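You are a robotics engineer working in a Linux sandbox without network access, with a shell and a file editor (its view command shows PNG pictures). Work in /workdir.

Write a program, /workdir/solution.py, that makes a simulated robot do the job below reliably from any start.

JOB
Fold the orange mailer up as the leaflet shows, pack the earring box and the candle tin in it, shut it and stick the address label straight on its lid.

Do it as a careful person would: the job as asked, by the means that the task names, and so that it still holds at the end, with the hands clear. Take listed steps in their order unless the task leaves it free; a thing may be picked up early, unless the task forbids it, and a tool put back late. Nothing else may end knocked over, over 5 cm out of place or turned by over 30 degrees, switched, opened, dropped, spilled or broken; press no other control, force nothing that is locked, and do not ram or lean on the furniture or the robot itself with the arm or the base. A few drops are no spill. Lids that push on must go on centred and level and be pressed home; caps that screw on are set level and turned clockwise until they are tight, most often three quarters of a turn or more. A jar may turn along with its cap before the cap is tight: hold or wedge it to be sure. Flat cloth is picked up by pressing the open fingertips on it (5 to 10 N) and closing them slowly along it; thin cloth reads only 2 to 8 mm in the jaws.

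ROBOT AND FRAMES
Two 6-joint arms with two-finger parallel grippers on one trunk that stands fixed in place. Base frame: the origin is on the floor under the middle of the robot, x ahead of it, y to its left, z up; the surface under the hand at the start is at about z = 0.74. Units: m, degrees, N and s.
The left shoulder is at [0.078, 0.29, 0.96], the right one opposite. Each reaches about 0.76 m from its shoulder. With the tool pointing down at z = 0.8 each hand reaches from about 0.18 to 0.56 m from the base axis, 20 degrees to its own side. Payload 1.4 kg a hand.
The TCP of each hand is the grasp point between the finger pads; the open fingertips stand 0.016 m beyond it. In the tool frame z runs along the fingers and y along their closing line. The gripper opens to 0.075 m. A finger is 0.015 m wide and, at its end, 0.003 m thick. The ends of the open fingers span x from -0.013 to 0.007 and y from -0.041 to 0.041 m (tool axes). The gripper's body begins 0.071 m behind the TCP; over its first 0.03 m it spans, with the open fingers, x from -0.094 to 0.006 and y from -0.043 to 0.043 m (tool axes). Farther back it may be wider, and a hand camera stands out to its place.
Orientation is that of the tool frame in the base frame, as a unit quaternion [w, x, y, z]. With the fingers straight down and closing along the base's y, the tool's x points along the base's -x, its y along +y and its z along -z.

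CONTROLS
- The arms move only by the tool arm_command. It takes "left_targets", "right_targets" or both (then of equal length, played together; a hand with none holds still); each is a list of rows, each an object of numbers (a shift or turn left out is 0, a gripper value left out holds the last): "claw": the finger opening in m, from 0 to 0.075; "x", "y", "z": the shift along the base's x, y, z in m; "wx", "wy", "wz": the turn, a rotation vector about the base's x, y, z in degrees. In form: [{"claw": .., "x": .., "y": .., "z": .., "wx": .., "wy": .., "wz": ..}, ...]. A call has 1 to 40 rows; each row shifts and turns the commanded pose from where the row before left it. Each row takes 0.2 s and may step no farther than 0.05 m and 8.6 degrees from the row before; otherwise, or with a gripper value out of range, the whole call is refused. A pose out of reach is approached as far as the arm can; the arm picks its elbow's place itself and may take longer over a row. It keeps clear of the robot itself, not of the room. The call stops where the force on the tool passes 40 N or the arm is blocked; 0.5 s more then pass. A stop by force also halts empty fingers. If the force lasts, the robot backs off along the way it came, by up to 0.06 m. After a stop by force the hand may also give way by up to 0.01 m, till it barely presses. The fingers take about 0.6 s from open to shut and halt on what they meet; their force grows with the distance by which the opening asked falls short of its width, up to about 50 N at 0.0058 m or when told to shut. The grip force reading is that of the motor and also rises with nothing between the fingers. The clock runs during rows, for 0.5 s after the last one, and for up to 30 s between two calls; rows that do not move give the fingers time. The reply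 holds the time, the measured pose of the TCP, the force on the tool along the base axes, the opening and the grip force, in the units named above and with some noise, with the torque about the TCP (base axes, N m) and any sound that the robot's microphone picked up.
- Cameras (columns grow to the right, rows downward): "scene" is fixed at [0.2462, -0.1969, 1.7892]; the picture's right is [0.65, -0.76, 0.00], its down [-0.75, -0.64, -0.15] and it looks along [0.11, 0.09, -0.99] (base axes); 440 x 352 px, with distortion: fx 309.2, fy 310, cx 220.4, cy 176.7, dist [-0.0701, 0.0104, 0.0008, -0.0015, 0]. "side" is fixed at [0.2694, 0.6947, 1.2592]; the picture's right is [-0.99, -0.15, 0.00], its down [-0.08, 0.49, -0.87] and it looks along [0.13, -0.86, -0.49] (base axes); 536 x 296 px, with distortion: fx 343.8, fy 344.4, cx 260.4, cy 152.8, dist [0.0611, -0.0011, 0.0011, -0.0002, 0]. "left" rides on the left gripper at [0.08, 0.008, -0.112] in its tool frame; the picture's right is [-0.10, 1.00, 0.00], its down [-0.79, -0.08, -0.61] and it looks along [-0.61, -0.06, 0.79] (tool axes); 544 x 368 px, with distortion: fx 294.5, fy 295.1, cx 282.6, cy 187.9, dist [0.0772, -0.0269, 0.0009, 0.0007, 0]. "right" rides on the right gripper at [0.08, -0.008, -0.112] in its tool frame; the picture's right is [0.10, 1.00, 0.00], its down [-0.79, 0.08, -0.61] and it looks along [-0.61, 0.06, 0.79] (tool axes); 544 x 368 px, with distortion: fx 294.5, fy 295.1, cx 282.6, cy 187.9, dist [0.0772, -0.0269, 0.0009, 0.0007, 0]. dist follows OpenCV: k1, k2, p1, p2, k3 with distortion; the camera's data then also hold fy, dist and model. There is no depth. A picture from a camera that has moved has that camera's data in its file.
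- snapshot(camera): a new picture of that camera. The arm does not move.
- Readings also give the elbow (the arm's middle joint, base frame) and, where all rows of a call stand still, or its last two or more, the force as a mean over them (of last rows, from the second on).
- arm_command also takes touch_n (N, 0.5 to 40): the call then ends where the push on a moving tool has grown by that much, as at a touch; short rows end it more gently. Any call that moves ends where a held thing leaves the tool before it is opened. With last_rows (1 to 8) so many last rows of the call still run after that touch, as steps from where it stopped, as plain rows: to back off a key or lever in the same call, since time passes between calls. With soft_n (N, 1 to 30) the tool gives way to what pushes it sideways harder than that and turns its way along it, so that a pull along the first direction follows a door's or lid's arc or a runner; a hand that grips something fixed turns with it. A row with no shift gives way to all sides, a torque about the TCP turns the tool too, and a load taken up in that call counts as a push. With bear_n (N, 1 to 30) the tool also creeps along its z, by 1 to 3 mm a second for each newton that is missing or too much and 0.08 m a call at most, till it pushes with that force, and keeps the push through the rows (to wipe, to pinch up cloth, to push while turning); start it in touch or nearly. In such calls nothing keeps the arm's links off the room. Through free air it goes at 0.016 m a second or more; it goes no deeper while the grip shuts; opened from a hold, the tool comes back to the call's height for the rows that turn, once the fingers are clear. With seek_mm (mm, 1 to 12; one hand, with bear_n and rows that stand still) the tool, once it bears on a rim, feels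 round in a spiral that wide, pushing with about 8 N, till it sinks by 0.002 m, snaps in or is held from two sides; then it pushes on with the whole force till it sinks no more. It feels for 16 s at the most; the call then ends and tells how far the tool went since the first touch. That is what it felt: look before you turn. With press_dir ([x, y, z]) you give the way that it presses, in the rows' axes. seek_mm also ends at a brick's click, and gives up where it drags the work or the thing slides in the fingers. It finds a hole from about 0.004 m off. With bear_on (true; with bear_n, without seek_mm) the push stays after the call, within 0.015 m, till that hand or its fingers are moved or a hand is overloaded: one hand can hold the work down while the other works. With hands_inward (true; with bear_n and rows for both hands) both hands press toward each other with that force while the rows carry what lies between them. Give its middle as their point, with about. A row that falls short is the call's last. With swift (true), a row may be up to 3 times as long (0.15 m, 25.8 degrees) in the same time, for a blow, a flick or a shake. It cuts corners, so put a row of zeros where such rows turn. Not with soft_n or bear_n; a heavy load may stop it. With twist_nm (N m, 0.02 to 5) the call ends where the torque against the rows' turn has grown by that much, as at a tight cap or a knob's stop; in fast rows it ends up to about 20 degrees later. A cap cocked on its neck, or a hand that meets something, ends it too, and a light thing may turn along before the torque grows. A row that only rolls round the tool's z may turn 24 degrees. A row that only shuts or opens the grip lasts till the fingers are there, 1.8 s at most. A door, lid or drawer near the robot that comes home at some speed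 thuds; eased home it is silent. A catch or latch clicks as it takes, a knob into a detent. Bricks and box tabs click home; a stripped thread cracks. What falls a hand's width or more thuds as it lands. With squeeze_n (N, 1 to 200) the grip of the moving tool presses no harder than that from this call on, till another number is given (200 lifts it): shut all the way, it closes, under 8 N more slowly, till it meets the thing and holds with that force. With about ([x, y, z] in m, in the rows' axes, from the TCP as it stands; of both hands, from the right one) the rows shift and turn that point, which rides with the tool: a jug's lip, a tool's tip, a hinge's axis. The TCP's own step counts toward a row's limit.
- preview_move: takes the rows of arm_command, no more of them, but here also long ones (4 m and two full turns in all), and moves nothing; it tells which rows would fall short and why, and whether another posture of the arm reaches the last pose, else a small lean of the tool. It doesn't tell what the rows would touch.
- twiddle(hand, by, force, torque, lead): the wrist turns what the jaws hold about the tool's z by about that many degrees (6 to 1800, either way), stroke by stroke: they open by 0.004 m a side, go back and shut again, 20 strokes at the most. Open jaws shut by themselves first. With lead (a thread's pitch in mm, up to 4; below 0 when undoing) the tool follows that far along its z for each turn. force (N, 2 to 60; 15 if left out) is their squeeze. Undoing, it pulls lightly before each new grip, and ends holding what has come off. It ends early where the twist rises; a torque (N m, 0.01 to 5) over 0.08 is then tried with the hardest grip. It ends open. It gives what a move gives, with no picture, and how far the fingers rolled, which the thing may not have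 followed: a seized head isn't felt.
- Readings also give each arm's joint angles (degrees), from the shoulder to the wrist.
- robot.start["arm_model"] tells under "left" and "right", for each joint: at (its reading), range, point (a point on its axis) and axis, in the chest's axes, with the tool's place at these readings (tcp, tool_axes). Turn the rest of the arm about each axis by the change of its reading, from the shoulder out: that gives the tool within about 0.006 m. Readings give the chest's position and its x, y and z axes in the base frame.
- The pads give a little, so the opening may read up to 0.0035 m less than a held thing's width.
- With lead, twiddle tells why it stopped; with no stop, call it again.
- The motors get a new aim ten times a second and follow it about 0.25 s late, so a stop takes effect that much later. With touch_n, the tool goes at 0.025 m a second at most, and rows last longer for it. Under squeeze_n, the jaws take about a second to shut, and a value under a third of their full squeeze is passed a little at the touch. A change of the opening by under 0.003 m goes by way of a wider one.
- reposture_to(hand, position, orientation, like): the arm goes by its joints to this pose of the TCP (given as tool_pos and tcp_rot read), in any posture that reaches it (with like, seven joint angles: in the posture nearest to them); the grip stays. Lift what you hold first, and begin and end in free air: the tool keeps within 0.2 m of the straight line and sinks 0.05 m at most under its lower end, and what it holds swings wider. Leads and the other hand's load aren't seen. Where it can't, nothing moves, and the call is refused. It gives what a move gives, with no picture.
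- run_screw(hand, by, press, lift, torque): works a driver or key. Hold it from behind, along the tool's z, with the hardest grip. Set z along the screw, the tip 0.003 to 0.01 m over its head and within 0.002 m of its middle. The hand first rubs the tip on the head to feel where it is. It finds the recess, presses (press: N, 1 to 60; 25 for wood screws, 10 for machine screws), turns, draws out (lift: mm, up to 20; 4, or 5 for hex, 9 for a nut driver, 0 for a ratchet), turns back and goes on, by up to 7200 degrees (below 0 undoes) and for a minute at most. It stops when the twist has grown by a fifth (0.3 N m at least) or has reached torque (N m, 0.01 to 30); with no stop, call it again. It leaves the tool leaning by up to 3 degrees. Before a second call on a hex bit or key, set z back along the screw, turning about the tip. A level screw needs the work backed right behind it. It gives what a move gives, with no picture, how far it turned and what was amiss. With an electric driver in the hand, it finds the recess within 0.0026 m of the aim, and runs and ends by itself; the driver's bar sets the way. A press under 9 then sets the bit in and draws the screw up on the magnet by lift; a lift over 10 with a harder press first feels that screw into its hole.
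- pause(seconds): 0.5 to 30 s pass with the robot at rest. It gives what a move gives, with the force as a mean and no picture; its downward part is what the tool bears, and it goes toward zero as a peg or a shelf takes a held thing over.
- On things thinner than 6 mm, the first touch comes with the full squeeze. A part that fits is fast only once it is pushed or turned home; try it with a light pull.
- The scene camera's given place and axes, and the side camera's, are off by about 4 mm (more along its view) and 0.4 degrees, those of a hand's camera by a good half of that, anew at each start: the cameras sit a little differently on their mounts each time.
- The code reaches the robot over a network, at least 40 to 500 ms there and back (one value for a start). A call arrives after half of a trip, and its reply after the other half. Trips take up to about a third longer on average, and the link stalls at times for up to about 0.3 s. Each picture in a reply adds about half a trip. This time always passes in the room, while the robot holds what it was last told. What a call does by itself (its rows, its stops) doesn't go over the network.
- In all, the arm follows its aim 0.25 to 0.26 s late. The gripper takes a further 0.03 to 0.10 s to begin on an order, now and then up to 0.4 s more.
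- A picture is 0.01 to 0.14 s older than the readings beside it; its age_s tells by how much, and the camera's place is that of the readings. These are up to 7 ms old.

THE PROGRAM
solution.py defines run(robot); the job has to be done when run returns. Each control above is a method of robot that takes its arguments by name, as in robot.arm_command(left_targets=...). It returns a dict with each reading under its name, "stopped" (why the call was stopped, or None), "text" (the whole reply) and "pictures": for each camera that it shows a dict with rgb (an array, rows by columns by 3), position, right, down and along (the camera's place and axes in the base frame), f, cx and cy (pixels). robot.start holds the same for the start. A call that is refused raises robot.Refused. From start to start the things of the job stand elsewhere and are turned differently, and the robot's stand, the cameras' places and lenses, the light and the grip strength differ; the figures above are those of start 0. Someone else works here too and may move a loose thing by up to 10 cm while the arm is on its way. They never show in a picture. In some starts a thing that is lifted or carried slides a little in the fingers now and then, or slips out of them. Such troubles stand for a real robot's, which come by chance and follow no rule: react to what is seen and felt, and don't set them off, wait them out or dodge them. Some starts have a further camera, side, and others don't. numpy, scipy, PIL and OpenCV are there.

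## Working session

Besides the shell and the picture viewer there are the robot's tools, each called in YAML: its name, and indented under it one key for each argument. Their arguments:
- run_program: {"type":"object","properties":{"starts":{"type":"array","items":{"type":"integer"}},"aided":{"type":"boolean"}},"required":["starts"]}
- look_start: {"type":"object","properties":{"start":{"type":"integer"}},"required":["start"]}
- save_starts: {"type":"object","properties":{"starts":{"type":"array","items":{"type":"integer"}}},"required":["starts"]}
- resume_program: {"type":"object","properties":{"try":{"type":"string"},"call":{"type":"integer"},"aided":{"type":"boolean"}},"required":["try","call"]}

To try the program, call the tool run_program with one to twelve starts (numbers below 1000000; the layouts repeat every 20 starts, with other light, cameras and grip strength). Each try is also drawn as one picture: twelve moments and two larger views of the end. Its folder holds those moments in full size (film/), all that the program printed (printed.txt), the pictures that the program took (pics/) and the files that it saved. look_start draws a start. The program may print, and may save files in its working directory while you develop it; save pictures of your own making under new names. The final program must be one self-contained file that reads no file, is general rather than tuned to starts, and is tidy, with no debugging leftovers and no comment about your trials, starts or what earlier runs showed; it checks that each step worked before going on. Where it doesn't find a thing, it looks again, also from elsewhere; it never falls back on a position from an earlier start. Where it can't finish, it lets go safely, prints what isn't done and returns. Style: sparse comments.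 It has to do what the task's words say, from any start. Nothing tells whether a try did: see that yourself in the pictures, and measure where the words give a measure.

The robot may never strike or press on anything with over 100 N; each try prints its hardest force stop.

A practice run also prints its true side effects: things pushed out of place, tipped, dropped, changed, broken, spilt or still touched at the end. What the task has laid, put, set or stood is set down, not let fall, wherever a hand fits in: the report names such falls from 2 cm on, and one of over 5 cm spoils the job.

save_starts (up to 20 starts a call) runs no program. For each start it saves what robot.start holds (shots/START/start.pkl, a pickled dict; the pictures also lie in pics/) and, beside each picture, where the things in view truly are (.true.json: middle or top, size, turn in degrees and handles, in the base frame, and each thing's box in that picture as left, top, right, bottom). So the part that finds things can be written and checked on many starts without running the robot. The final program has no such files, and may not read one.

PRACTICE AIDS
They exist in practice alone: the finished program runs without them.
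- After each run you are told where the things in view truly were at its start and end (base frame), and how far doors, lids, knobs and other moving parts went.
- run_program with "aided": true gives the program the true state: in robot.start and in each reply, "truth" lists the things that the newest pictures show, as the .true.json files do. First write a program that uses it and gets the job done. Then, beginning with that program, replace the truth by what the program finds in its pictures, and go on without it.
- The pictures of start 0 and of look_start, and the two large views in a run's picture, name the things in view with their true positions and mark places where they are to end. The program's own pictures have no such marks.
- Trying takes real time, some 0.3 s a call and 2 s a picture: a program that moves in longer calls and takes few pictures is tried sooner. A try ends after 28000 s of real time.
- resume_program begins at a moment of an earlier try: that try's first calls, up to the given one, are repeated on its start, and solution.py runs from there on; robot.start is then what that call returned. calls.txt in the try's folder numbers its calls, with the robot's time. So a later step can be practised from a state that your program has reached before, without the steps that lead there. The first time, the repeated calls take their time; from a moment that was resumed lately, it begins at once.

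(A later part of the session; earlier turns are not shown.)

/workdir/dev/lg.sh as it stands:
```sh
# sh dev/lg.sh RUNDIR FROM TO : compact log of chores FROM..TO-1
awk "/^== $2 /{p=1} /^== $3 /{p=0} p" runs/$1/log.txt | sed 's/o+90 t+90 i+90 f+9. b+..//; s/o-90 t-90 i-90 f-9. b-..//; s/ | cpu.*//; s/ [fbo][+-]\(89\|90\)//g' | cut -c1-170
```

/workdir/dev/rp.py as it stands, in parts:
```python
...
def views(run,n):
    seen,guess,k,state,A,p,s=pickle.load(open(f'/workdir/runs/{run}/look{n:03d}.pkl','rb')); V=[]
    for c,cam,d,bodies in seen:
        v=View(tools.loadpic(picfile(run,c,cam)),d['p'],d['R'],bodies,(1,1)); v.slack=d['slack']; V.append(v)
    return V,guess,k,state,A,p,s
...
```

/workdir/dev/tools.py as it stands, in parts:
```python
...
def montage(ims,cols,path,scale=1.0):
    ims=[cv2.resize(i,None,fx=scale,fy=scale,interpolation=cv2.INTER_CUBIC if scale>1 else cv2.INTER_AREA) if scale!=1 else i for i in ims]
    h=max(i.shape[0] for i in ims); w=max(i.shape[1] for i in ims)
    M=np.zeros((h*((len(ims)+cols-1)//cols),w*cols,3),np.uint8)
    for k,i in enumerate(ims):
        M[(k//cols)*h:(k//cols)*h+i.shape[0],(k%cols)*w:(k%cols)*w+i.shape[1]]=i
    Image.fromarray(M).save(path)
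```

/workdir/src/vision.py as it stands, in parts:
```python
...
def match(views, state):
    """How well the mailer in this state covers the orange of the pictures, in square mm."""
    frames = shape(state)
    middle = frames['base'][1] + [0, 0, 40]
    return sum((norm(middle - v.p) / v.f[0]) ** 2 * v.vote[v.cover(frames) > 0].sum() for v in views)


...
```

```bash
cd /workdir; sh dev/lg.sh 069_start17 15 17 | cut -c1-200 | head -80; cat dev/wrap.py
```

```text
== 15 shutting the lid call 527 t 890 cpu 7
  SHOVE 527 (406 1 -90) (400 20 -60)
  LOOK 530 (407 2 -90)  F88 B87 T70  w+104  w-98 | true (1 -3 -0) F90 B84 L3 T69 t+91 i+88 t-92 i-87 w-98
    532 l(-44 -52 32) e(1 -0 -0) F(-0 -0 1) o34.7 | (0 -2 -0) 
    533 l(-44 -52 32) e(1 0 2) F(-1 -1 1) o27.8 | (0 -2 -0) 
    534 l(-44 -52 32) e(1 0 2) F(-0 -1 -0) o2.7 | (0 0 -0) 
    535 l(-31 -73 32) e(2 1 2) F(2 2 -1) o2.7 | (-18 -6 30) 
    536 l(-44 -57 32) e(0 0 0) F(2 1 -1) o26.7 | (1 -1 0) 
    537 l(-55 -60 85) e(-0 -0 2) F(0 2 -2) o26.7 | (1 -1 0) 
  LOOK 543 l r (400 19 -60)  F90 B85 T70  w+102  w-98 | true (-0 -0 0) F90 L3 T69 t+91 i+88 w+101 t-92 i-87 w-98
  AT 543 (400 19 -60) s -1 leeway 30
  LOOK 546 (400 18 -60)  F91 B74 T70  w+102  w-98 | true (-1 0 -0) F90 B84 L3 T69 t+91 w+101 t-92 i-87 w-98
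    548 l(-15 68 163) e(0 0 1) F(-1 1 3) o26.0 | (7 1 -1) L6 T92
  LOOK 549 (405 11 -61)  F92 B74 T70  w+102  w-98 | true (-2 2 0) F90 B84 L6 T92 t+91 w+101 t-92 i-87 w-98
    550 l(-15 63 143) e(0 -7 1)r(-2 0 -0) F(-1 -0 10) o26.4 | (7 1 -1) t7 L21 T116
    551 l(-15 -12 88) e(1 -5 -11)r(-1 1 -1) F(-0 0 4) o26.7 | (7 2 -1) L84 T113
    552 l(-15 -13 86) e(0 4 -5)r(1 1 0) F(0 0 1) o49.6 | (7 1 -1) F84 L79 T92 t-92 i-87
    553 l(-15 -18 59) e(-0 10 2)r(2 1 1) F(-3 2 13) o55.4 | (6 -7 -1) L97 T81
    555 l(-15 -25 120) e(0 1 -5) F(1 1 -2) o55.6 | (7 -10 0) L84 T90
  LOOK 560 l r (394 8 -60)  F88 B86 L95 T78  w+90  w-90 | true (0 1 -0) B85 L84 T90 t+91 w+101 t-92 i-87 w-98
== 16 pressing the lid home call 560 t 953 cpu 10
  AT 560 (394 8 -60) s 1 leeway 16
  LOOK 563 (395 7 -60)  F86 B86 L95 T78  w+90  w-90 | true (-0 1 0) F84 L84 T90 t+91 w+101 t-92 i-87 w-98
    566 r(42 -74 44) e(0 1 1) F(-0 -2 0) o1.5 l(-22 -15 76) e(0 -1 -1) F(-1 -1 2) o1.4 | (3 1 -0) L87
    567 l(-22 -15 60) e(-1 -3 -1) F(-4 1 23) o1.4 | (3 1 -0) L97 T81
    568 r(42 -53 44) e(1 -5 -1)r(-1 -0 0) F(0 -6 1) o1.4 | (3 1 -0) F88
    569 r(42 -91 66) e(-1 2 2) F(-0 3 -2) o1.5 | (3 1 -0) 
    570 l(-22 -15 105) e(-2 -2 -4) F(0 -0 -2) o1.4 | (3 1 -0) L90 T88
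  LOOK 576 l r (396 5 -60)  F92 B86 L89 T89  w+90  w-90 | true (-0 1 -0) F88 L90 T88 t+91 i+89 w+101 t-92 i-88 w-98
import pickle,glob,os,time,traceback,sys
np.set_printoptions(suppress=True,precision=0,linewidth=220)
TRUE={'front wall':'front','back wall':'back','lid':'lid','tuck flap':'flap',**{a+' '+b:c+d for a,d in(('right','+'),('left','-')) for b,c in(('front ear','front ear'),('back ear','back ear'),('outer wall','outer'),('wall top','top'),('inner wall','inner'),('lid wing','wing'))}}
SHORT={n:{'front':'F','back':'B','lid':'L','flap':'T'}.get(n) or ''.join(w[0] for w in n.split())[:2].replace('fe','f').replace('be','b')+n[-1] for n in NAMES[1:]}
LOG=open('log.txt','w')
def log(*a): print(*a,file=LOG,flush=True)
def iv(v): return '('+' '.join('%.0f'%x for x in v)+')'
class Dev(Job):
    n=0; was={}; truth={}; t=0; seen=[]
    def call(s,control,**a):
        r=Job.call(s,control,**a); s.n+=1; s.t=r.get('t',s.t)
        if 'truth' in r: s.truth={t['name']:t for t in r['truth']}
        notes=[l for l in r['text'].split('\n') if not l.startswith(('t:','left_','right_','chest','truth','stops so far','stopped')) and 'joints allow' not in l and l.strip()]
        if control!='snapshot' and (r['stopped'] or notes): log('  !',s.n,r['stopped'],*[x[:150] for x in notes])
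        if control!='snapshot': s.reply=r
        now={k:np.array(t['centre'][:2])*1000 for k,t in s.truth.items() if k in('orange mailer',BOX,TIN)}
        for k,p in now.items():
            if k in s.was and norm(p-s.was[k])>25 and not s.grips and not any(a.load or a.push.any() for a in s.arms.values()): log('  JUMP',s.n,k,iv(p-s.was[k]))
        s.was={**s.was,**now}
        return r
    def angles(s): return {v:s.truth['orange mailer '+k]['now'] for k,v in TRUE.items() if 'orange mailer '+k in s.truth}
    def true_pose(s):
        m=s.truth.get('orange mailer'); b=s.truth.get('orange mailer back wall')
        if not m: return None
        if m['tilt']>4 and b and b['centre'][2]<0.746 and (l:=s.truth.get('orange mailer lid')):
            d=np.subtract(l['centre'],b['centre'])[:2]; yaw=heading(d)-90
            return np.r_[np.array(b['centre'][:2])*1000-80.4*d/norm(d),yaw]
        return np.r_[np.array(m['centre'][:2])*1000,m['yaw']]
    shown={}
    def real(s,full=True):
        p=s.true_pose(); e=pose_of(s.state); m=s.truth.get('orange mailer')
        o='' if p is None else iv(np.r_[((p-e)*[1,1,0]@rz(e[2]))[:2],wrap(p[2]-e[2])])+(' t%d'%m['tilt'] if m['tilt']>2 else '')
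        return o+' '+' '.join('%s%.0f'%(SHORT[n],a) for n,a in s.angles().items() if abs(a-s.shown.get(n,0))>(1.2 if n[:3] in('top','inn','bac') else 2.5) or full and abs(a)>2.5)
    def play_ways(s,paths,**k):
        try: Job.play_ways(s,paths,**k)
        finally:
            R,t=place(pose_of(s.state)); o=[]
            for h,w in paths.items():
                a=s.arms[h]; w=w[-1]; er=unturn(a.forward(a.q)[1]@w.R.T)@R; o.append('%s%s e%s F%s o%.1f'%(h[0],iv((w.tip-t)@R),iv((a.tip(w.finger)-w.tip)@R)+('r'+iv(er))*bool(norm(er)>1.5),iv(np.array(s.reply[h+'_wrist_force'])@R),a.opening))
            log('   ',s.n,*o,'|',s.real(False)); s.shown={**s.shown,**{n:a for n,a in s.angles().items() if abs(a-s.shown.get(n,0))>(1.2 if n[:3] in('top','inn','bac') else 2.5)}}
    def view(s,camera,slack=None):
        v=Job.view(s,camera,slack); s.pile={**getattr(s,'pile',{}),**s.truth}
        c=copy.copy(v); c.__dict__={k:x for k,x in v.__dict__.items() if k in('p','R','slack')}; s.seen=s.seen[-3:]+[(s.n,camera,c.__dict__,[a.body(claw=a.opening) for a in s.arms.values()])]
        return v
    def look(s,*hands,**k):
        if s.tape is not None: return
        guess=s.state; s.pile={}; t0=time.process_time()
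        try: Job.look(s,*hands,**k)
        finally:
            s.truth=s.pile; A=s.angles(); p=s.true_pose()
            pickle.dump((s.seen[-1-len(hands):],guess,k,s.state,A,p,s.s),open('look%03d.pkl'%s.n,'wb'))
            log('  LOOK',s.n,*[h[0] for h in hands],iv(pose_of(s.state)),'ob'*s.state['on_back'],' '.join('%s%.0f'%(SHORT[n],s.state[n]) for n in NAMES[1:] if abs(s.state[n])>2.5),'| true',s.real(),'| cpu %.1f'%(time.process_time()-t0))
    def seek(s,name,views=()):
        Job.seek(s,name,views); t=s.truth.get(name); log('  SEEK',s.n,name,iv(s.things[name]),t and iv([*np.array(t['centre'])*1000-TABLE,t['yaw'],t['tilt']]))
    def arrange(s,stages,plans):
        Job.arrange(s,stages,plans); log('  AT',s.n,iv(pose_of(s.state)),'s',s.s,'leeway %.0f'%s.leeway(s.rehearse(s.s,*stages)[0],pose_of(s.state)))
    def shove(s,path): log('  SHOVE',s.n,iv(path[0]),iv(path[-1])); Job.shove(s,path)
    def recover(s,trouble): log('  TROUBLE',s.n,trouble); Job.recover(s,trouble)
def run(robot):
    job=Dev(robot); first=0; start=int(re.search(r'start(\d+)',os.getcwd()).group(1))
    if RESUME:
        tr,first=RESUME[start] if isinstance(RESUME,dict) else RESUME
        class U(pickle.Unpickler):
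            def find_class(s,m,n): return globals()[n] if n in('Arm','Room') else super().find_class(m,n)
        d=pickle.load(open(f'/workdir/runs/{tr}_start{start}/job{first:02d}.pkl','rb'))
        for h,a in d.pop('arms').items(): job.arms[h].__dict__.update(a)
        room=d.pop('room'); job.room=Room.__new__(Room); job.room.__dict__.update(room); job.__dict__.update(d)
    try:
        for k,(name,chore) in enumerate(job.chores()):
            if k<first: continue
            if k:
                d={a:b for a,b in job.__dict__.items() if a not in('robot','text','seen')}; d['arms']={h:a.__dict__ for h,a in job.arms.items()}; d['room']=job.room.__dict__
                pickle.dump(d,open('job%02d.pkl'%k,'wb'))
            if k>LAST: break
            log('==',k,name,'call',job.n,'t %.0f cpu %.0f'%(job.t,time.process_time())); chore()
            if not k: log('  room',job.room.front,job.room.right)
        log('END',job.n,job.t); print('reached the end')
    except Trouble as trouble:
        job.recover(trouble); log('GAVE UP',name); print('gave up at',name)
    except Exception: traceback.print_exc(file=LOG); LOG.flush(); print('CRASH at',name)
```

```bash
cd /workdir; cat src/plan.py
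```

```text
from hands import *

# ---------------------------------------------------------------- making room for a step

AMPLE, ENOUGH = 30, 14
POSES = np.array(list(product(range(300, 541, 20), range(-220, 221, 20), range(-40, 41, 10))), float)
DETOURS = np.array(list(product(range(-120, 121, 15), range(-120, 121, 15), [0])), float)
PINS = [(x, y, 3) for x, y in [(0, 235), (0, 150), (0, 60)] + symmetric([(60, -85), (170, 0), (85, 0), (60, 80), (85, 165)])]
WORKPLACE = np.array([(400, 0, 150), (400, 110, 110), (400, -110, 110), (520, 70, 75), (520, -70, 75)])
LINKS = 11
SLIM = np.r_[np.tile([0, 4, 8, 8, 8, 8, 8, 14, 14, 14, 14], 2), [9] * 12, [3] * 8, 16, 4, 4, 2, [-3] * 8]


class Planner(Hands):
    """Rehearses a step without moving, finds where the mailer has to stand for it, and takes it there."""

    def rehearse(self, s, *stages, state=None):
        """The moments of these stages in the mailer's frame (waypoints, edges, panels), and the state they leave."""
        kept = self.state, self.s, self.grips
        self.state, self.s, self.grips, moments = posed(state or self.state, (0, 0, 0)), s, {}, []
        for stage in stages:
            self.tape, ways = [{'card': shape(self.state)}], {}
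            stage()
            for entry in self.tape:
                if 'card' in entry:
                    panels = stack(panel_boxes(entry['card']))
                    moments.append(({}, rim_of(entry['card'])[0][::5], panels))
                else:
                    ways = {**ways, **entry}
                    moments.append((ways, None, panels))
        outcome, self.tape = posed(self.state, pose_of(kept[0])), None
        self.state, self.s, self.grips = kept
        return moments, outcome

    def margins(self, moment, R, t):
        """How far the moment stays from each limit with the mailer in this place."""
        ways, rim, panels = moment
        if not ways:
            points = rim @ R.T + t
            yield min(self.room.gaps(points).min(), points[:, 0].min() - 140, t[0] - self.room.front - 20)
        postures = []
        for hand, way in ways.items():
            arm = self.arms[hand]
            q, room = arm.inverse(R @ way.p + t, R @ way.R, False)
            yield 2 * room
            pushed = q + arm.give(q, R @ way.force) if way.force.any() else q
            if pushed is not q:
                yield 2 * min((pushed - LIMITS[:, 0]).min(), (LIMITS[:, 1] - pushed).min())
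            if way.force[2] < -2:
                yield 2 * ((R @ way.tip + t)[0] - self.room.front)
            centres, radii = arm.body(q, way.claw)
            links = centres[-LINKS:], radii[-LINKS:]
            yield min(self.room.gaps(centres, radii).min(), gap((centres, radii), TRUNK_BOXES), (links[0][:, 2] - links[1]).min()) + 6
            yield gap(((links[0] - t) @ R, links[1]), panels) + 16
            postures.append([(joints, arm.sg, way.claw) for joints in (q, pushed)[:1 + (pushed is not q)]])
        # the robot keeps its arms apart by their commanded postures
        for pair in product(*postures) if len(ways) == 2 else ():
            yield apart(*[(centres, radii - SLIM) for centres, radii in starmap(spheres, pair)]) + 5

    def leeway(self, moments, pose, floor=-np.inf):
        """The least margin of all moments; the search ends once it is down to the floor."""
        R, t, least = *place(pose), AMPLE
        for k, moment in enumerate(moments):
            for margin in self.margins(moment, R, t):
                least = min(least, margin)
                if least <= floor:
                    moments.insert(0, moments.pop(k))
                    return least
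        return least

    def best_pose(self, moments, yaw):
        here, poses = pose_of(self.state), POSES + [0, 0, yaw]
        costs = (0.015 * norm(poses[:, :2] - here[:2]) + 0.03 * np.abs(wrap(poses[:, 2] - here[2]))
                 + 0.05 * norm(POSES[:, :2] - (400, 20)) + 0.12 * np.abs(POSES[:, 2]))
        best = -60, here
        for k in np.argsort(costs):
            if AMPLE - costs[k] > best[0]:
                score = self.leeway(moments, poses[k], best[0] + costs[k]) - costs[k]
                best = (score, poses[k]) if score > best[0] + 1e-6 else best
        return best

    def arrange(self, stages, plans):
        """Picks one of the plans (side, usual yaw) and clears the way for the stages."""
        tapes = [self.rehearse(s, *stages)[0] for s, _ in plans]
        choice, target = None, None
        for stroke in range(7):
            here = pose_of(self.state)
            now = [self.leeway(moments, here) for moments in tapes]
            if max(now) >= ENOUGH or stroke == 6 or not self.handles(here):
                break
            if choice is None:
                found = [self.best_pose(moments, yaw) for moments, (_, yaw) in zip(tapes, plans)]
                choice = np.argmax([score for score, _ in found])
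                target = found[choice][1]
            if max(now) >= 0.7 * self.leeway(tapes[choice], target) - 1 - stroke:
                break
            path = self.glide(target)
            self.make_room([(tapes[choice], target)] + [(self.rehearse(1, self.expect)[0], pose) for pose in path])
            self.shove(path)
        if max(now) < -4:
            raise Trouble('the mailer cannot be brought within reach')
        self.make_room([(tapes[np.argmax(now)], here)])
        self.s = plans[np.argmax(now)][0]

    def glide(self, target):
        """A smooth chain of poses to the target that keeps the mailer off the things around it."""
        here, rim = pose_of(self.state), rim_of(shape(posed(self.state, (0, 0, 0))))[0][::7]
        change = np.r_[target[:2] - here[:2], wrap(target[2] - here[2])]
        count = int(max(norm(change[:2]) / 25, abs(change[2]) / 8)) + 1
        costs, paths = np.zeros(1), here[None, None]
        for k in range(1, count + 1):
            poses = here + change * k / count + (DETOURS if k < count else np.zeros((1, 3)))
            points = rim @ rz(poses[0, 2]).T + poses[:, None] * [1, 1, 0]
            gaps = np.min([self.room.gaps(points.reshape(-1, 3)).reshape(len(poses), -1).min(1),
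                           points[..., 0].min(1) - 130, poses[:, 0] - self.room.front - 30], 0)
            total = costs[:, None] + norm(paths[:, -1, None, :2] - poses[:, :2]) ** 2 + 30 * np.maximum(25 - gaps, 0) ** 2
            costs, paths = total.min(0), np.concatenate([paths[total.argmin(0)], poses[:, None]], 1)
        return paths[0]

    # ------------------------------------------------ moving the mailer

    def front_ways(self, end, pitch):
        """The hold on the front wall near one of its ends, and the open hand over it, clear of side wall and tuck flap."""
        z, slant = 32 if self.packed else 19, np.tan(np.radians(pitch))
        hold = Way((end * min(44, 64 - (66 - z) * slant), -52, z), tilt(90 * end, pitch), 0, speed=60)
        overhung = self.state['flap'] > 30
        return hold, hold.but(tip=(hold.tip[0] + 25 * end * slant, -52, 80), R=rx(14 * overhung) @ hold.R, claw=46 - 12 * overhung)

    def take_front(self, end=-1, pitch=24):
        """The other hand pinches the front wall. Returns its waypoint."""
        (hold, over), hand = self.front_ways(end, pitch), self.roles()[1]
        slope = np.tan(np.radians(90 - self.state['front'])) * (self.state['front'] < 80)
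        self.go(other=over.by(y=-36 * slope))
        self.confirm()
        self.do(other=[over.but(tip=hold.tip + (0, -33 * slope, 14), speed=80), over.but(tip=hold.tip + (0, -30 * slope, 0))], settle=True)
        self.grips[hand] = pose_of(self.state)
        if self.state['flap'] > 30:
            self.do(other=[hold.but(claw=28)], hold=1)
        self.do(other=[hold], hold=3)
        self.pinched(hand, 'front wall')
        self.expect(front=89)
        return hold, over

    def leave_front(self, hold, over):
        self.do(other=[hold, hold.by(y=-5, claw=over.claw - 8)], hold=2)
        self.do(other=[over.but(tip=hold.tip + (0, -6, 14), claw=over.claw - 8), over.by(y=-8, z=5, claw=over.claw - 8, speed=120)])
        self.grips = {}
        self.expect(front=88 if max(self.state['top+'], self.state['top-']) > 60 else 68)

    def take_flat(self, right, left):
        """Both hands press a closed fingertip on the blank."""
        self.go(right.by(z=50), left.by(z=50))
        self.confirm()
        self.do([right.by(z=12)], [left.by(z=12)])
        self.confirm()
        self.do(*[[pin.but(speed=30), pin.but(force=(0, 0, -5), speed=40)] for pin in (right, left)])

    def handles(self, pose):
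        """The ways to get hold of the mailer: side, merit and the stage that does it."""
        if self.state['lid'] > 40:
            return []
        if not self.state['on_back']:
            return [(s, 0, partial(self.take_front, end, pitch)) for s in (1, -1) for end in (-1, 1) for pitch in (8, 24, 36)]

        def pin(hand, spot):
            reach = (place(pose)[0] @ spot + place(pose)[1] - SHOULDER * [1, SIDE[hand], 1])[:2]
            return Way(spot, tilt(heading(reach) - 90 - pose[2], np.clip(0.17 * (norm(reach) - 360), 10, 40)), 2)

        pins = [spot for spot in PINS if self.state['back'] < 12 or spot[1] > 140]
        return [(1, min(norm(np.subtract(a, b)), 260) / 20, partial(self.take_flat, pin('right', a), pin('left', b)))
                for a in pins for b in pins if norm(np.subtract(a, b)) > (160 if len(pins) > 5 else 100)]

    def shove(self, path):
        """Moves the mailer as far along the path as one hold allows."""
        best = 1, -np.inf, None
        for s, merit, take in self.handles(path[len(path) // 2]):
            moments = self.rehearse(s, take)[0]
            holding = [m for m in moments if m[0]][-1:]
            least, count = self.leeway([m for m in moments if m[0]], path[0], 2), 1
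            while least > 2 and count < len(path) and (margin := self.leeway(holding, path[count], 2)) > 2:
                least, count = min(least, margin), count + 1
            if (count, merit + least) > best[:2] and count > 1:
                best = count, merit + least, (s, take, holding[0][0])
        if not best[2]:
            raise Trouble('the mailer cannot be got hold of')
        self.s, take, ways = best[2]
        if len(ways) < 2:
            self.park(self.roles()[0])
        hold, path = take(), path[:best[0]]
        paths = {hand: [way.moved(*place(pose)).but(speed=70) for pose in path] for hand, way in ways.items()}
        for hand, row in paths.items():
            for a, b in zip(row, row[1:]):
                b.force = ways[hand].force - 0.5 * ways[hand].force[2] * (b.tip - a.tip) / max(norm(b.tip - a.tip), 5)
        self.play_ways({hand: row[1:] for hand, row in paths.items()})
        self.state = posed(self.state, path[-1])
        if hold:
            self.grips = {self.roles()[1]: path[-1]}
            self.leave_front(*hold)
        else:
            self.play_ways({hand: [row[-1].but(speed=40), row[-1].by(z=50, speed=150)] for hand, row in paths.items()})
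        self.inspect()

    # ------------------------------------------------ moving the goods

    def swept(self, uses):
        """Places (x, y, radius) that the card and the hands pass low over the table."""
        places = []
        for moments, pose in uses:
            R, t = place(pose)
            for ways, rim, _ in moments:
                bodies = [self.arms[h].body(self.arms[h].inverse(R @ w.p + t, R @ w.R, False)[0], w.claw) for h, w in ways.items()]
                for centres, radii in bodies or [(rim @ R.T + t, np.zeros(len(rim)))]:
                    places.append(np.c_[centres[:, :2], radii][centres[:, 2] - radii < 35])
        return np.vstack(places)

    def make_room(self, uses):
        """Sets aside those goods that lie where the mailer or the hands will pass."""
        places = np.vstack([self.swept(uses), WORKPLACE[:len(WORKPLACE) * (self.state['back'] < 5)]])
        for name in GOODS:
            if name in self.things and (norm(places[:, :2] - self.things[name][:2]) - places[:, 2]).min() < 48:
                self.set_aside(name, places)

    def ease(self, hand, way, name):
        """The margin of a grip on one of the goods and of the approach to it."""
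        arm, clear, least = self.arms[hand], self.clearance(name), AMPLE
        for w in (way, way.by(z=38), way.back(80)):
            q, room = arm.inverse(w.p, w.R, False)
            least = min(least, 2 * room, clear(arm.body(q, w.claw)) + 6 if room > 1 else -99)
        return least

    def grips_on(self, name, pitches, lengthwise=False):
        """The grips on one of the goods, the easiest first: margin, hand, waypoint and the width between the fingers."""
        x, y, yaw = self.things[name]
        across = [(yaw - 90, 40), (yaw + 90, 40)] + [(yaw, 56), (yaw + 180, 56)] * lengthwise
        options = []
        for hand, pitch, (az, width) in product(HANDS, pitches, product(range(-180, 180, 15), [47]) if name == TIN else across):
            way = Way((x, y, 4), tilt(az, pitch), min(width + 25, 75))
            twist = abs(wrap(az + 90 - heading(way.tip - SHOULDER * [1, SIDE[hand], 1])))
            effort = 0.04 * twist + 0.1 * abs(pitch - 20) + 6 * (hand == 'right') + 4 * (width > 50)
            options.append((self.ease(hand, way, name) - effort, hand, way, width))
        return sorted(options, key=lambda option: -option[0])

    def pick(self, name, hand, way, width):
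        """Takes hold of one of the goods, after a last look from just above it."""
        arm, known = self.arms[hand], self.things[name]
        self.fly({hand: way.back(80)})
        self.wait(0.5)
        found = find(self.view(hand), name, norm(GRID[..., :2] - known[:2]) < 25)
        spin = wrap(2 * (found[0][2] - known[2])) / 2 if found and name == BOX else 0
        if not found or found[1] < 0.8 or norm(found[0][:2] - known[:2]) > 20 or abs(spin) > 15:
            raise Moved(f'the {name} is not where it was')
        way = way.but(tip=(*found[0][:2], 4), R=rz(spin) @ way.R)
        self.play_ways({hand: [way.back(28, speed=120)]}, settle=True)
        self.play_ways({hand: [way.but(speed=45)]})
        self.play_ways({hand: [way.but(claw=0)]}, hold=5, squeeze_n=20)
        if abs(arm.opening + 1 - width) > 5:
            raise Trouble(f'the {name} is not between the fingers')
        arm.load = dict(ahead=8, radius=30, width=arm.opening)
        del self.things[name]
        self.play_ways({hand: [way.by(z=38, claw=0, speed=100)]})

    def put(self, name, hand, way):
        """Sets down what the hand carries at this waypoint."""
        arm = self.arms[hand]
        self.play_ways({hand: [way.by(z=20, claw=0, speed=120)]}, settle=True)
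        if arm.dropped():
            raise Trouble(f'the {name} has slipped out')
        self.play_ways({hand: [way.but(claw=0, force=(0, 0, -2), speed=35)]})
        way, arm.load = way.but(claw=arm.opening + 9), None
        self.play_ways({hand: [way]}, hold=3)
        self.play_ways({hand: [way.by(z=25, speed=80), way.back(40, speed=120).by(z=55)]}, squeeze_n=200)

    def spot_for(self, name, hand, way, width, places):
        """A waypoint at which the hand can leave one of the goods clear of these places and easy to take again."""
        taken = np.vstack([places, WORKPLACE, self.swept([(self.rehearse(1, self.expect)[0], pose_of(self.state))])]
                          + [(*self.things[n][:2], 45) for n in GOODS if n != name and n in self.things])
        cells = GRID[::6, ::6][cv2.erode(self.room.bare.astype(np.uint8), disc(15))[::6, ::6] > 0]
        cells = cells[(cells[:, 0] > self.room.front + 45) & (norm(cells[:, :2] - SHOULDER[:2] * [1, SIDE[hand]]) < 620)]
        gaps = (norm(cells[:, None, :2] - taken[:, :2]) - taken[:, 2]).min(1)
        for cell in cells[np.argsort(norm(cells - [430, 400, 0]) - 6 * np.minimum(gaps, 85) + 1e4 * (gaps < 52))[:(gaps >= 52).sum()]]:
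            az = heading(cell - SHOULDER * [1, SIDE[hand], 1]) - 90
            lengthwise = 45 * (width > 50)
            there = way.but(tip=cell + [0, 0, 4], R=rz(az + lengthwise - heading(way.R[:, 1]) + 180) @ way.R)
            if min(self.ease(hand, w, name) for w in (there, there.but(R=tilt(az - lengthwise, 25)))) > 12:
                return there, np.r_[cell[:2], az - lengthwise + 90]
        return None

    def set_aside(self, name, places):
        for _ in range(4):
            try:
                for margin, hand, way, width in self.grips_on(name, (10, 22, 34, 46), True)[:8]:
                    if margin > -15 and (spot := self.spot_for(name, hand, way, width, places)):
                        break
                else:
                    return
                self.pick(name, hand, way, width)
                self.fly({hand: spot[0].by(z=38, claw=0)}, 12)
                self.put(name, hand, spot[0])
                self.things[name] = spot[1]
                return
            except Trouble as trouble:
                self.recover(trouble)
                self.seek(name)
        raise Trouble(f'the {name} could not be set aside')
```

```bash
cd /workdir; sh dev/lg.sh 066_start13 15 17 | cut -c1-220 | head -50; ls runs | grep -E '^06[23]'; sh dev/lg.sh 063_start3 15 16 | cut -c1-220 | tail -22
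```

```text
== 15 shutting the lid call 468 t 908 cpu 38
  AT 468 (421 40 -90) s -1 leeway 30
  LOOK 471 (421 40 -90)  F86 B84 T75  w+94  w-100 | true (-0 1 -0) B84 L-1 T75 t+93 w+94 t-93 i-86 w-99
    474 l(-15 74 162) e(0 -1 0) F(-1 -2 2) o25.9 | (7 3 -1) L0 T100
  LOOK 475 (423 33 -91)  F87 B85 T75  w+94  w-100 | true (0 1 -0) B84 T100 t+93 w+94 t-93 i-86 w-99
    476 l(-15 68 142) e(-0 -3 10) F(-0 2 11) o26.0 | (7 3 -1) L8 T116
    477 l(-15 -11 88) e(1 -4 -7) F(1 1 3) o25.6 | (11 21 -2) F84 B91 L77 T97 t-93 i-86
    478 l(-15 -12 86) e(-1 -0 -5) F(-1 -0 3) o49.8 | (10 11 -0) 
    479 l(-15 -17 59) e(-2 2 1) F(-2 -2 12) o55.5 | (8 8 1) L91 T88
    481 l(-15 -17 59) e(-1 -5 1) F(-1 -2 11) o29.3 | (10 1 1) 
    482 l(-15 -25 120) e(2 -4 -5) F(-1 -2 -1) o47.6 | (10 0 2) L86 T92
  LOOK 487 l r (420 29 -89)  F89 B90 L93 T84  w+90  w-90 | true (-1 1 1) L86 T92 t+92 i+87 w+94 t-93 w-99
== 16 the address label call 487 t 955 cpu 40
  AT 487 (420 29 -89) s 1 leeway 30
  SEEK 497 address label (588 -270 -105) (590 -266 75 -105 0)
    501 r(288 113 76) e(0 0 -1) F(1 -2 0) o22.4 | (-1 1 1) 
    504 r(296 138 76) e(-0 -0 -1) F(0 -3 1) o22.4 | (-1 1 1) 
    505 r(296 138 76) e(0 4 6) F(0 -4 2) o0.1 | (-1 1 1) B90
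    506 r(282 94 136) e(-1 0 1) F(1 1 -2) o0.1 | (-1 1 1) 
  LOOK 510 (420 23 -88)  F89 B90 L93 T84  w+90  w-90 | true (-7 1 0) F84 L86 T92 t+92 w+94 t-93 i-86 w-99
    513 r(12 -2 119) e(1 0 0) F(0 -1 0) o0.1 | (-1 1 1) 
  LOOK 514 (422 24 -89)  F89 B91 L93 T84  w+90  w-90 | true (-6 -0 1) F84 L86 T92 t+92 w+94 t-93 i-86 w-99
    515 r(12 -23 67) e(-1 1 7) F(1 -0 2) o0.1 | (-1 2 1) i+87
    516 l(7 27 60) e(-1 -2 6) F(-1 1 11) o1.6 | (-1 2 -0) 
    517 r(12 -23 67) e(-2 2 5) F(0 1 1) o12.1 | (-1 -0 -0) B91 L91 T88
    518 r(52 -80 122) e(-1 -0 4) F(-2 1 -1) o12.1 | (-1 -0 -0) 
    520 l(-38 12 110) e(1 -3 1) F(1 3 -2) o1.5 | (-10 11 3) 
  LOOK 526 l r (429 38 -86)  F88 B91 L92 T85  w+90  w-90 | true (-0 2 0) F84 L91 T88 t+92 t-93 i-86 w-99
062_start3
063_start3
== 15 shutting the lid call 466 t 797 cpu 16
  SHOVE 466 (386 -3 -85) (400 20 -50)
  LOOK 469 (385 -6 -85)  F90 B85 T68  w+89 t-88 i-92 f-94 b-91 w-102 | true (-1 -5 -0) F91 B85 T69 t+95 t-94 i-86 w-100
    472 l(-44 -52 30) e(1 -1 0) F(0 0 1) o46.0 | (1 -6 0) 
    473 l(-44 -52 30) e(1 -2 0) F(-0 0 3) o1.9 | (0 -8 0) 
    474 l(-28 -52 30) e(1 -2 1) F(-1 -1 0) o1.9 | (-19 7 34) 
    475 l(-44 -57 30) e(-1 -1 0) F(1 1 -0) o38.1 | (-3 -9 -1) 
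    476 l(-73 -60 96) e(0 -0 2) F(1 1 -1) o38.1 | (-3 -9 -1) 
  LOOK 482 l r (397 17 -51)  F91 B85 T72  w+89 t-88 i-92 f-94 b-91 w-101 | true (-3 -5 -0) T69 t+95 w+91 t-94 i-86 w-100
  AT 482 (397 17 -51) s -1 leeway 30
  LOOK 484 (397 18 -51)  F91 B86 T72  w+90 t-88 i-92 f-94 b-91 w-101 | true (-3 -6 -0) B85 T69 t+95 w+91 t-94 i-86 w-100
    487 l(-15 70 163) e(2 0 2) F(-2 -0 1) o26.0 | (4 -3 -0) T93
    488 l(-15 65 143) e(1 -5 7) F(-3 -2 11) o26.1 | (4 -3 -0) L14 T116
    489 l(-15 -12 88) e(-1 -2 -7) F(2 -1 3) o26.9 | (1 4 -0) B89 L78 T112
    490 l(-15 -13 86) e(-3 7 -1)r(2 0 1) F(-0 -1 3) o49.8 | (-0 3 -0) F85 L72 T98
    491 l(-15 -18 59) e(-4 11 3)r(3 0 1) F(-4 -0 16) o55.7 | (-2 -12 5) L93 T86
    493 l(-15 -25 120) e(-4 1 -7) F(-0 0 -1) o55.7 | (-1 -13 5) 
  LOOK 498 l r (393 10 -47)  F87 B92 L93 T84  w+90 t-88 i-92 f-94 b-91 w-90 | true (-5 -5 1) F85 B90 L93 T87 t+94 t-94 i-86 w-100
```

```bash
cd /workdir; cat dev/rp.py dev/lk.py; sed -n '1,/^def block/p' src/vision.py; ls runs/069_start17/look*; ls runs/066_start13/look* | tail -5
```

```text
"""offline replay helpers"""
import sys,pickle,glob,re,json; sys.path[:0]=['/workdir/src','/workdir/dev']
from task import *
import tools
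from mock import M
np.set_printoptions(suppress=True,precision=1,linewidth=200)
def job(run,k,cls=Job):
    n=int(run.split('start')[1]); d=pickle.load(open(f'/workdir/runs/{run}/job{k:02d}.pkl','rb'))
    m=M(pickle.load(open(f'/workdir/shots/0/start.pkl','rb'))); j=cls(m)
    for h,a in d.pop('arms').items(): j.arms[h].__dict__.update(a); m.P[h]=[*j.arms[h].sent,j.arms[h].claw]
    room=d.pop('room'); j.room=Room.__new__(Room); j.room.__dict__.update(room); j.__dict__.update(d); return j
def picfile(run,n,cam):
    """the k-th snapshot call's file"""
    calls=[l.split() for l in open(f'/workdir/runs/{run}/calls.txt') if l[0].isdigit()]
    shots=[int(c[0]) for c in calls if c[-1]=='snapshot']; files=[f for f in sorted(glob.glob(f'/workdir/runs/{run}/pics/*.png')) if '/000_' not in f]
    shots=shots[-len(files):]
    f=files[shots.index(n)]; assert cam in f,(f,cam); return f
def views(run,n):
    seen,guess,k,state,A,p,s=pickle.load(open(f'/workdir/runs/{run}/look{n:03d}.pkl','rb')); V=[]
    for c,cam,d,bodies in seen:
        v=View(tools.loadpic(picfile(run,c,cam)),d['p'],d['R'],bodies,(1,1)); v.slack=d['slack']; V.append(v)
    return V,guess,k,state,A,p,s
def draw(V,states,path='/workdir/v/a.png',scale=1):
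    ims=[]
    for v in V:
        im=cv2.resize(v.rgb.astype(np.uint8),None,fx=scale,fy=scale,interpolation=cv2.INTER_CUBIC)
        for st,col in zip(states,((0,255,0),(0,80,255),(255,0,255))):
            for n,(R,t) in shape(st).items():
                P=PANELS[n][3]@R.T+t
                if ((P-v.p)@v.R[:,2]).min()>15: cv2.polylines(im,[((v.project(P)+.5)*scale*8-4).astype(np.int32)],True,col,1,cv2.LINE_AA,3)
        ims.append(im)
    tools.montage(ims,len(ims),path)
"""re-run look() on saved looks: python dev/lk.py RUN.. ; prints those that are off"""
from rp import *
import os,time
def relook(run,n,j):
    V,guess,k,state,A,p,s=views(run,n); it=iter(V); j.view=lambda *a:next(it); j.state=guess; j.s=s
    try: j.look(*['left']*(len(V)-1),**k)
    except Trouble as t: return str(t),A,p,V
    return j.state,A,p,V
if __name__=='__main__':
  for run in sys.argv[1:]:
    j=job(run,max(int(f[-6:-4]) for f in glob.glob(f'/workdir/runs/{run}/job*.pkl'))); t0=time.process_time(); c=0
    for f in sorted(glob.glob(f'/workdir/runs/{run}/look*.pkl')):
        n=int(f[-7:-4]); st,A,p,V=relook(run,n,j); c+=1
        if isinstance(st,str): print(run,n,st); continue
        bad={k:(round(st[k]),round(a)) for k,a in A.items() if abs(st[k]-a)>7}
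        if bad: print(run,n,len(V),bad)
    print(run,c,'looks cpu %.0f'%(time.process_time()-t0))
from card import *

# ---------------------------------------------------------------- pictures


class View:
    """A picture, the camera's place and axes (right, down, along), and how far these may be off."""

    def __init__(self, picture, p, R, bodies, slack):
        self.p, self.R, self.slack = p, R, np.repeat(slack, 3)
        self.f = np.array([picture['f'], picture.get('fy', picture['f'])])
        self.c = np.array([picture['cx'], picture['cy']])
        self.dist = np.asarray(picture.get('dist', np.zeros(5)), float)
        self.rgb = picture['rgb'].astype(np.float32)
        soft = cv2.GaussianBlur(self.rgb, (0, 0), 0.6)
        self.orange = (soft[..., 0] - soft[..., 2]) / (soft.sum(2) + 20)
        self.light = np.log(soft[..., 0] + 12)
        self.open = np.ones(self.orange.shape, np.uint8)
        for centres, radii in bodies:
            depth = (centres - p) @ R[:, 2]
            for uv, r, z in zip(self.project(centres), radii, depth):
                if z > r + 5:
                    cv2.circle(self.open, tuple(uv.round().astype(int).tolist()), int(self.f[0] * (r + 3) / z + 2), 0, -1)
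        self.vote = np.clip((self.orange - 0.27) / 0.06, -1, 1)
        self.vote[(self.open == 0) & (self.vote < 0)] = 0

    def project(self, points):
        d = (points - self.p) @ self.R
        xy = d[..., :2] / np.maximum(d[..., 2:], 15)
        x, y = np.clip(xy[..., 0], -1.2, 1.2), np.clip(xy[..., 1], -1.2, 1.2)
        k1, k2, p1, p2, k3 = self.dist
        r2 = np.minimum(x * x + y * y, 1.5)
        skew = np.stack([2 * p1 * x * y + p2 * (r2 + 2 * x * x), p1 * (r2 + 2 * y * y) + 2 * p2 * x * y], -1)
        return (xy * (1 + r2 * (k1 + r2 * (k2 + r2 * k3)))[..., None] + skew) * self.f + self.c

    def at(self, image, uv, outside=np.nan):
        flat = uv.reshape(-1, 2).astype(np.float32)
        return map_coordinates(image, flat.T[::-1], np.float32, order=1, cval=outside).reshape(uv.shape[:-1])

    def cover(self, frames):
        """The pixels that the panels cover."""
        mask = np.zeros(self.orange.shape, np.uint8)
        for name, (R, t) in frames.items():
            corners = SLABS[name] @ R.T + t
            if ((corners - self.p) @ self.R[:, 2]).max() > 15:
                hull = cv2.convexHull((self.project(corners) * 8).astype(np.int32))
                cv2.fillConvexPoly(mask, hull, 1, shift=3)
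        return mask

    def shift(self, step):
        self.p, self.R = self.p + step[:3], turn(step[3:]) @ self.R


# ---------------------------------------------------------------- fitting the mailer to pictures

def _rim():
    """Points along the panels' edges: panel, place, outward direction, and whether the card is cut there."""
    rows = []
    for k, (_, _, _, outline) in enumerate(PANELS.values()):
        for a, b in zip(outline, np.roll(outline, -1, 0)):
            count = int((norm(b - a) - 1) / 4)
            for t in (np.arange(count) + 0.5) / max(count, 1):
                p, out = a + t * (b - a), np.cross(b - a, [0, 0, 1]) / norm(b - a)
                rows.append((k, p, out, owner(p + 1.2 * out) < 0))
    return [np.array(column) for column in zip(*rows)]


def _owners():
    chart = np.full((1200, 1200), -1, np.int32)
    for k, (_, _, _, outline) in enumerate(PANELS.values()):
        cv2.fillPoly(chart, [(outline[:, :2] * 2 + 600).round().astype(np.int32)], k)
    return chart


def owner(points):
    """The number of the panel at these places of the flat blank, or -1."""
    ij = np.clip(points * 2 + 600.5, 0, 1199).astype(int)
    return OWNERS[ij[..., 1], ij[..., 0]]


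OWNERS = _owners()
SLABS = {n: np.vstack([p[3] + [0, 0, CARD / 2], p[3] - [0, 0, CARD / 2]]) for n, p in PANELS.items()}
RIM_PANEL, RIM, RIM_OUT, RIM_CUT = _rim()


def tipped(angle):
    """The base's frame when it is tipped up about the back crease."""
    R, crease = rx(-angle), PANELS['back'][1]
    return R, crease - R @ crease


def pose_of(state):
    return np.array([state['x'], state['y'], state['yaw']])


def posed(state, pose):
    return dict(state, x=pose[0], y=pose[1], yaw=pose[2])


def shape(state):
    """The panels' frames in the world. The mailer rests on its base, or with on_back on its back wall."""
    R, t = place(pose_of(state))
    if state.get('on_back'):
        Rb, tb = tipped(state['back'])
        R, t = R @ Rb, t + R @ tb
    return fold(state, R, t)


def rim_of(frames):
    R = np.array([f[0] for f in frames.values()])[RIM_PANEL]
    t = np.array([f[1] for f in frames.values()])[RIM_PANEL]
    return np.einsum('nij,nj->ni', R, RIM) + t, np.einsum('nij,nj->ni', R, RIM_OUT), R[:, :, 2]


def hidden(view, frames, points, panels):
    """Which of these points of these panels lie behind another panel."""
    behind = np.zeros(len(points), bool)
    for k, (R, t) in enumerate(frames.values()):
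        eye, local = (view.p - t) @ R, (points - t) @ R
        share = (CARD / 2 - eye[2]) / (local[:, 2] - eye[2] + 1e-9)
        near = (share > 0) & ((1 - share) * norm(local - eye) > 2) & (panels != k)
        behind |= near & (owner(eye + share[:, None] * (local - eye)) == k)
    return behind


def edges(view, frames, reach):
    """Seeks the mailer's outline and its dark cut edges within reach (mm) of where the model has them.

    Returns the rim points found, their places, the picture's normals there and the distance along these in pixels,
    which of them are outline, and which rim points were sought.
    """
    mid, out, face = rim_of(frames)
    ray = mid - view.p
    depth = ray @ view.R[:, 2]
    scale = view.f[0] / np.maximum(depth, 15)
    face = face * -np.sign((out * ray).sum(1) * (face * ray).sum(1))[:, None]
    corner = mid + face * CARD / 2
    uv = view.project(corner)
    along = view.project(corner + np.cross(out, face)) - uv
    length = norm(along) + 1e-9
    along /= length[:, None]
    normal = along[:, ::-1] * [1, -1]
    normal *= np.sign(((view.project(corner + out + face) - uv) * normal).sum(1))[:, None]
    band = ((uv - view.project(mid)) * normal).sum(1)
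    cover = view.cover(frames)
    usable = (depth > 60) & (length > 0.3 * scale) & (view.at(view.open, uv, 0) > 0.9)
    outline = usable & (view.at(cover, uv + 2.2 * normal) + view.at(cover, uv + 5 * normal) < 0.3)
    line = usable & ~outline & RIM_CUT & ((out * ray).sum(1) < 0) & (band > 0.6)
    line[line] = ~hidden(view, frames, mid[line], RIM_PANEL[line])
    sought = np.flatnonzero(outline | line)
    if not len(sought):
        return sought, mid[sought], normal[sought], depth[sought], outline[sought], sought
    outline, normal, along, band = outline[sought], normal[sought], along[sought], band[sought]
    points = np.where(outline[:, None], corner[sought], mid[sought])
    far = np.clip(reach * scale[sought], 2.5, 45)
    s = np.arange(-np.ceil(far.max()) - 1, np.ceil(far.max()) + 1.1, 0.5)
    track = view.project(points)[:, None] + normal[:, None] * s[:, None]
    score = np.zeros(track.shape[:2], np.float32)
    o, n = track[outline], normal[outline, None]
    inner, outer = view.at(view.orange, o - 1.2 * n), view.at(view.orange, o + 1.2 * n)
    score[outline] = (inner - outer) / 0.09 * (inner > 0.24) * (outer < 0.3) * (view.at(view.open, o + 2 * n, 0) > 0.9)
    o, wide = track[~outline], (normal * (band[:, None] + 1.8))[~outline, None]
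    step = (along * np.maximum(band, 0.8)[:, None])[~outline, None]
    dark = sum(view.at(view.light, o + k * step) for k in (-2, -1, 0, 1, 2)) / 5
    sides = np.minimum(view.at(view.light, o - wide), view.at(view.light, o + wide))
    score[~outline] = (sides - dark) / 0.12 * (view.at(view.open, o, 0) > 0.9)
    score = np.nan_to_num(score)
    pull = np.minimum(score, 1.5 + 0.3 * score) * (1 - 0.4 * (s / far[:, None]) ** 2) * (np.abs(s) <= far[:, None])
    best = np.clip(pull.argmax(1), 2, len(s) - 3)
    rows = np.arange(len(best))
    peak = np.maximum(score[rows[:, None], best[:, None] + np.arange(-2, 3)] - 0.5 * score[rows, best, None], 0)
    miss = s[best] + 0.5 * peak @ np.arange(-2, 3) / (peak.sum(1) + 1e-9)
    # against the table the blue channel places the outline without the bias of a colour ratio
    around = np.arange(-2, 2.1, 0.5)
    blue = np.diff(view.at(view.rgb[..., 2], view.project(points)[:, None] + normal[:, None] * (miss[:, None] + around)[..., None]))
    blue = np.maximum(np.nan_to_num(blue), 0)
    miss += np.where(outline & (blue.sum(1) > 30), blue ** 2 @ (around[1:] - 0.25) / ((blue ** 2).sum(1) + 1e-9), 0)
    found = pull[rows, best] > 0.9
    return sought[found], points[found], normal[found], miss[found], outline[found], sought


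def fit(views, state, slack, reaches=(10, 6, 4, 2.5, 2), prior=None):
    """Adjusts the state's entries named in slack, and the cameras, to the edges. Returns the state and the evidence."""
    state, prior, names = dict(state), prior or state, list(slack)
    count = len(names)
    stiff = 1 / np.concatenate([[slack[n] for n in names]] + [np.r_[v.slack, 0.4] for v in views]) ** 2
    total = np.r_[[state[n] - prior[n] for n in names], np.zeros(7 * len(views))]
    for reach in reaches:
        frames = shape(state)
        mid = rim_of(frames)[0]
        motion = np.array([(rim_of(shape({**state, n: state[n] + 0.01}))[0] - mid) * 100 for n in names]).reshape(count, len(mid), 3)
        blocks, misses, pixels, seen, asked = [], [], [], [], []
        for k, view in enumerate(views):
            which, points, normal, miss, outline, sought = edges(view, frames, reach)
            d = (points - view.p) @ view.R
            g = np.c_[normal, -(normal * d[:, :2]).sum(1) / d[:, 2]] * view.f[0] / d[:, 2:] @ view.R.T
            J = np.zeros((len(which), len(total)))
            J[:, :count] = np.einsum('kni,ni->nk', motion[:, which], g)
            J[:, count + 7 * k:count + 7 * k + 7] = np.c_[-g, -np.radians(np.cross(points - view.p, g)), outline]
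            blocks.append(J)
            misses.append(miss - outline * total[count + 7 * k + 6])
            pixels.append(view.f[0] / d[:, 2])
            seen.append(which)
            asked.append(sought)
        J, miss, pixels = np.vstack(blocks), np.concatenate(misses), np.concatenate(pixels)
        noise = np.hypot(0.4, 0.5 * pixels)
        step = np.zeros(len(total))
        for share in (0.6, 0.4, 0.25, 0.25):
            rest = miss - J @ step
            trust = 1 / (1 + (rest / np.maximum(1.2 * noise, share * reach * pixels)) ** 2) ** 2 / (2.5 * noise) ** 2
            information = J.T * trust @ J
            step = np.linalg.solve(information + np.diag(stiff), J.T * trust @ miss - stiff * total)
        total += step
        for n, change in zip(names, step):
            state[n] += change
        for k, view in enumerate(views):
            view.shift(step[count + 7 * k:count + 7 * k + 6])
    good = np.concatenate(seen)[np.abs(miss - J @ step) < 2.5 * noise]
    spread = np.sqrt(np.diag(np.linalg.inv(information + np.diag(stiff))))
    tally = lambda which: dict(zip(NAMES, np.bincount(RIM_PANEL[which], minlength=len(NAMES))))
    return state, dict(found=tally(good), sought=tally(np.concatenate(asked)), spread=dict(zip(names, spread)),
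                       information=information, total=total)


def match(views, state):
    """How well the mailer in this state covers the orange of the pictures, in square mm."""
    frames = shape(state)
    middle = frames['base'][1] + [0, 0, 40]
    return sum((norm(middle - v.p) / v.f[0]) ** 2 * v.vote[v.cover(frames) > 0].sum() for v in views)


# ---------------------------------------------------------------- calibration

ERROR_MEAN = np.array([0] * 10 + [-0.8, 0, -0.5, -0.5, 1.8, 0, 0, 0])
ERROR_SPREAD = np.array([0.3, 0.35, 0.2, 2.6, 1.8, 2.2, 10, 4, 2, 0.12, 0.6, 0.4, 0.8, 0.8, 2.3, 0.13, 0.15, 0.12])


def camera_of(picture):
    u, _, v = np.linalg.svd(np.c_[picture['right'], picture['down'], picture['along']])
    return 1000 * np.array(picture['position']) - TABLE, u @ v


def joints_of(arm, picture):
    """The arm's readings when it took this picture."""
    p, R = camera_of(picture)
    R = R @ arm.lens[1].T
    return solve(p - R @ arm.lens[0], R, arm.sg)[0]


def calibrate(arms, sights, pose):
    """Finds the arms' errors from camera poses fitted to the blank at this pose. Returns its better pose and the misfit."""
    def misfit(x):
        for arm, error in zip(arms, x[3:].reshape(2, -1)):
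            arm.correct(ERROR_MEAN + error * ERROR_SPREAD)
        R, t = place(pose + x[:3] * [9, 9, 0.5])
        R = R @ rz(-pose[2])
        rest = [x]
        for arm, q, drag, view, weight in sights:
            p, Rc = arm.camera(q, drag)
            rest.append(weight @ np.r_[p - R @ (view.p - place(pose)[1]) - t, unturn(Rc @ (R @ view.R).T)])
        return np.concatenate(rest)

    start = np.concatenate([np.zeros(3)] + [(a.error - ERROR_MEAN) / ERROR_SPREAD for a in arms])
    x = least_squares(misfit, start, loss='soft_l1', f_scale=2.5, ftol=1e-3, max_nfev=12).x
    return pose + x[:3] * [9, 9, 0.5], np.sqrt(np.mean(misfit(x)[len(x):] ** 2))


def weight_of(evidence):
    """The weight of a fitted camera pose, allowing for the arm's play."""
    doubt = np.linalg.inv(evidence['information'] + np.diag([1e-4] * 6 + [6]))[:6, :6]
    return np.linalg.cholesky(np.linalg.inv(0.5 * doubt + np.diag([0.35] * 3 + [0.06] * 3) ** 2)).T


# ---------------------------------------------------------------- the table and the things on it

CELL = 3.0
GRID = np.stack(np.meshgrid(np.arange(60, 1000, CELL), np.arange(-750, 750, CELL), [0], indexing='ij'), -1)[:, :, 0]
BOX, TIN, LABEL = 'earring box', 'candle tin', 'address label'
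GOODS = (BOX, TIN)
GOODS_HEIGHT, LABEL_HEIGHT = 17, 75
PRINTER = np.array([0, 45, 0]), np.array([120, 140])


def disc(radius):
    return cv2.getStructuringElement(cv2.MORPH_ELLIPSE, (2 * int(radius) + 1,) * 2)


def ring(low, high):
    r = norm(GRID[:25, :25] - GRID[12, 12])
    kernel = ((r >= low) & (r <= high)).astype(np.float32)
    return kernel / kernel.sum()


def block(x, y, *heights):
runs/069_start17/look434.pkl
runs/069_start17/look447.pkl
runs/069_start17/look449.pkl
runs/069_start17/look457.pkl
runs/069_start17/look479.pkl
runs/069_start17/look482.pkl
runs/069_start17/look495.pkl
runs/069_start17/look497.pkl
runs/069_start17/look505.pkl
runs/069_start17/look527.pkl
runs/069_start17/look530.pkl
runs/069_start17/look543.pkl
runs/069_start17/look546.pkl
runs/069_start17/look549.pkl
runs/069_start17/look560.pkl
runs/069_start17/look563.pkl
runs/069_start17/look576.pkl
runs/066_start13/look475.pkl
runs/066_start13/look487.pkl
runs/066_start13/look510.pkl
runs/066_start13/look514.pkl
runs/066_start13/look526.pkl
```

```bash
cd /workdir; cat > /tmp/p.py <<'E'
import sys; sys.path[:0]=['/workdir/dev']
from rp import *
ims=[]
for run,n in (('069_start17',560),('069_start17',576),('066_start13',487),('066_start13',526),('063_start3',498)):
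    V,guess,k,state,A,p,s=views(run,n)
    print(run,n,'true',round(A['back']),round(A['lid']),round(A['front']),'est',round(state['back']),round(state['lid']))
    for total in (163,167,171,175,179,182,185):
        g=dict(state,back=87,lid=total-87,flap=88)
        W=[copy.copy(v) for v in V]
        g,e=fit(W,g,dict(x=6,y=6,yaw=3),(8,5,3)); g,e=fit(W,g,dict(x=6,y=6,yaw=3,back=3,front=4,lid=3,flap=4),(4,3,2,2))
        f,so=sum(e['found'].values()),sum(e['sought'].values())
        print('   ',total,'->%.0f B%.0f F%.0f'%(g['back']+g['lid'],g['back'],g['front']),'score %.0f'%(f-0.6*(so-f)+match(W,g)/100),f,so,'lid',e['found']['lid'],e['found']['flap'],e['found']['wing+']+e['found']['wing-'])
    if n in (560,576,526): ims+=[v.rgb.astype(np.uint8)[:, 60:480] for v in V[1:]]
tools.montage(ims,2,'/tmp/a.png')
E
python /tmp/p.py
```

```text
Traceback (most recent call last):
  File "/tmp/p.py", line 6, in <module>
    print(run,n,'true',round(A['back']),round(A['lid']),round(A['front']),'est',round(state['back']),round(state['lid']))
                                                              ~^^^^^^^^^
KeyError: 'front'
```

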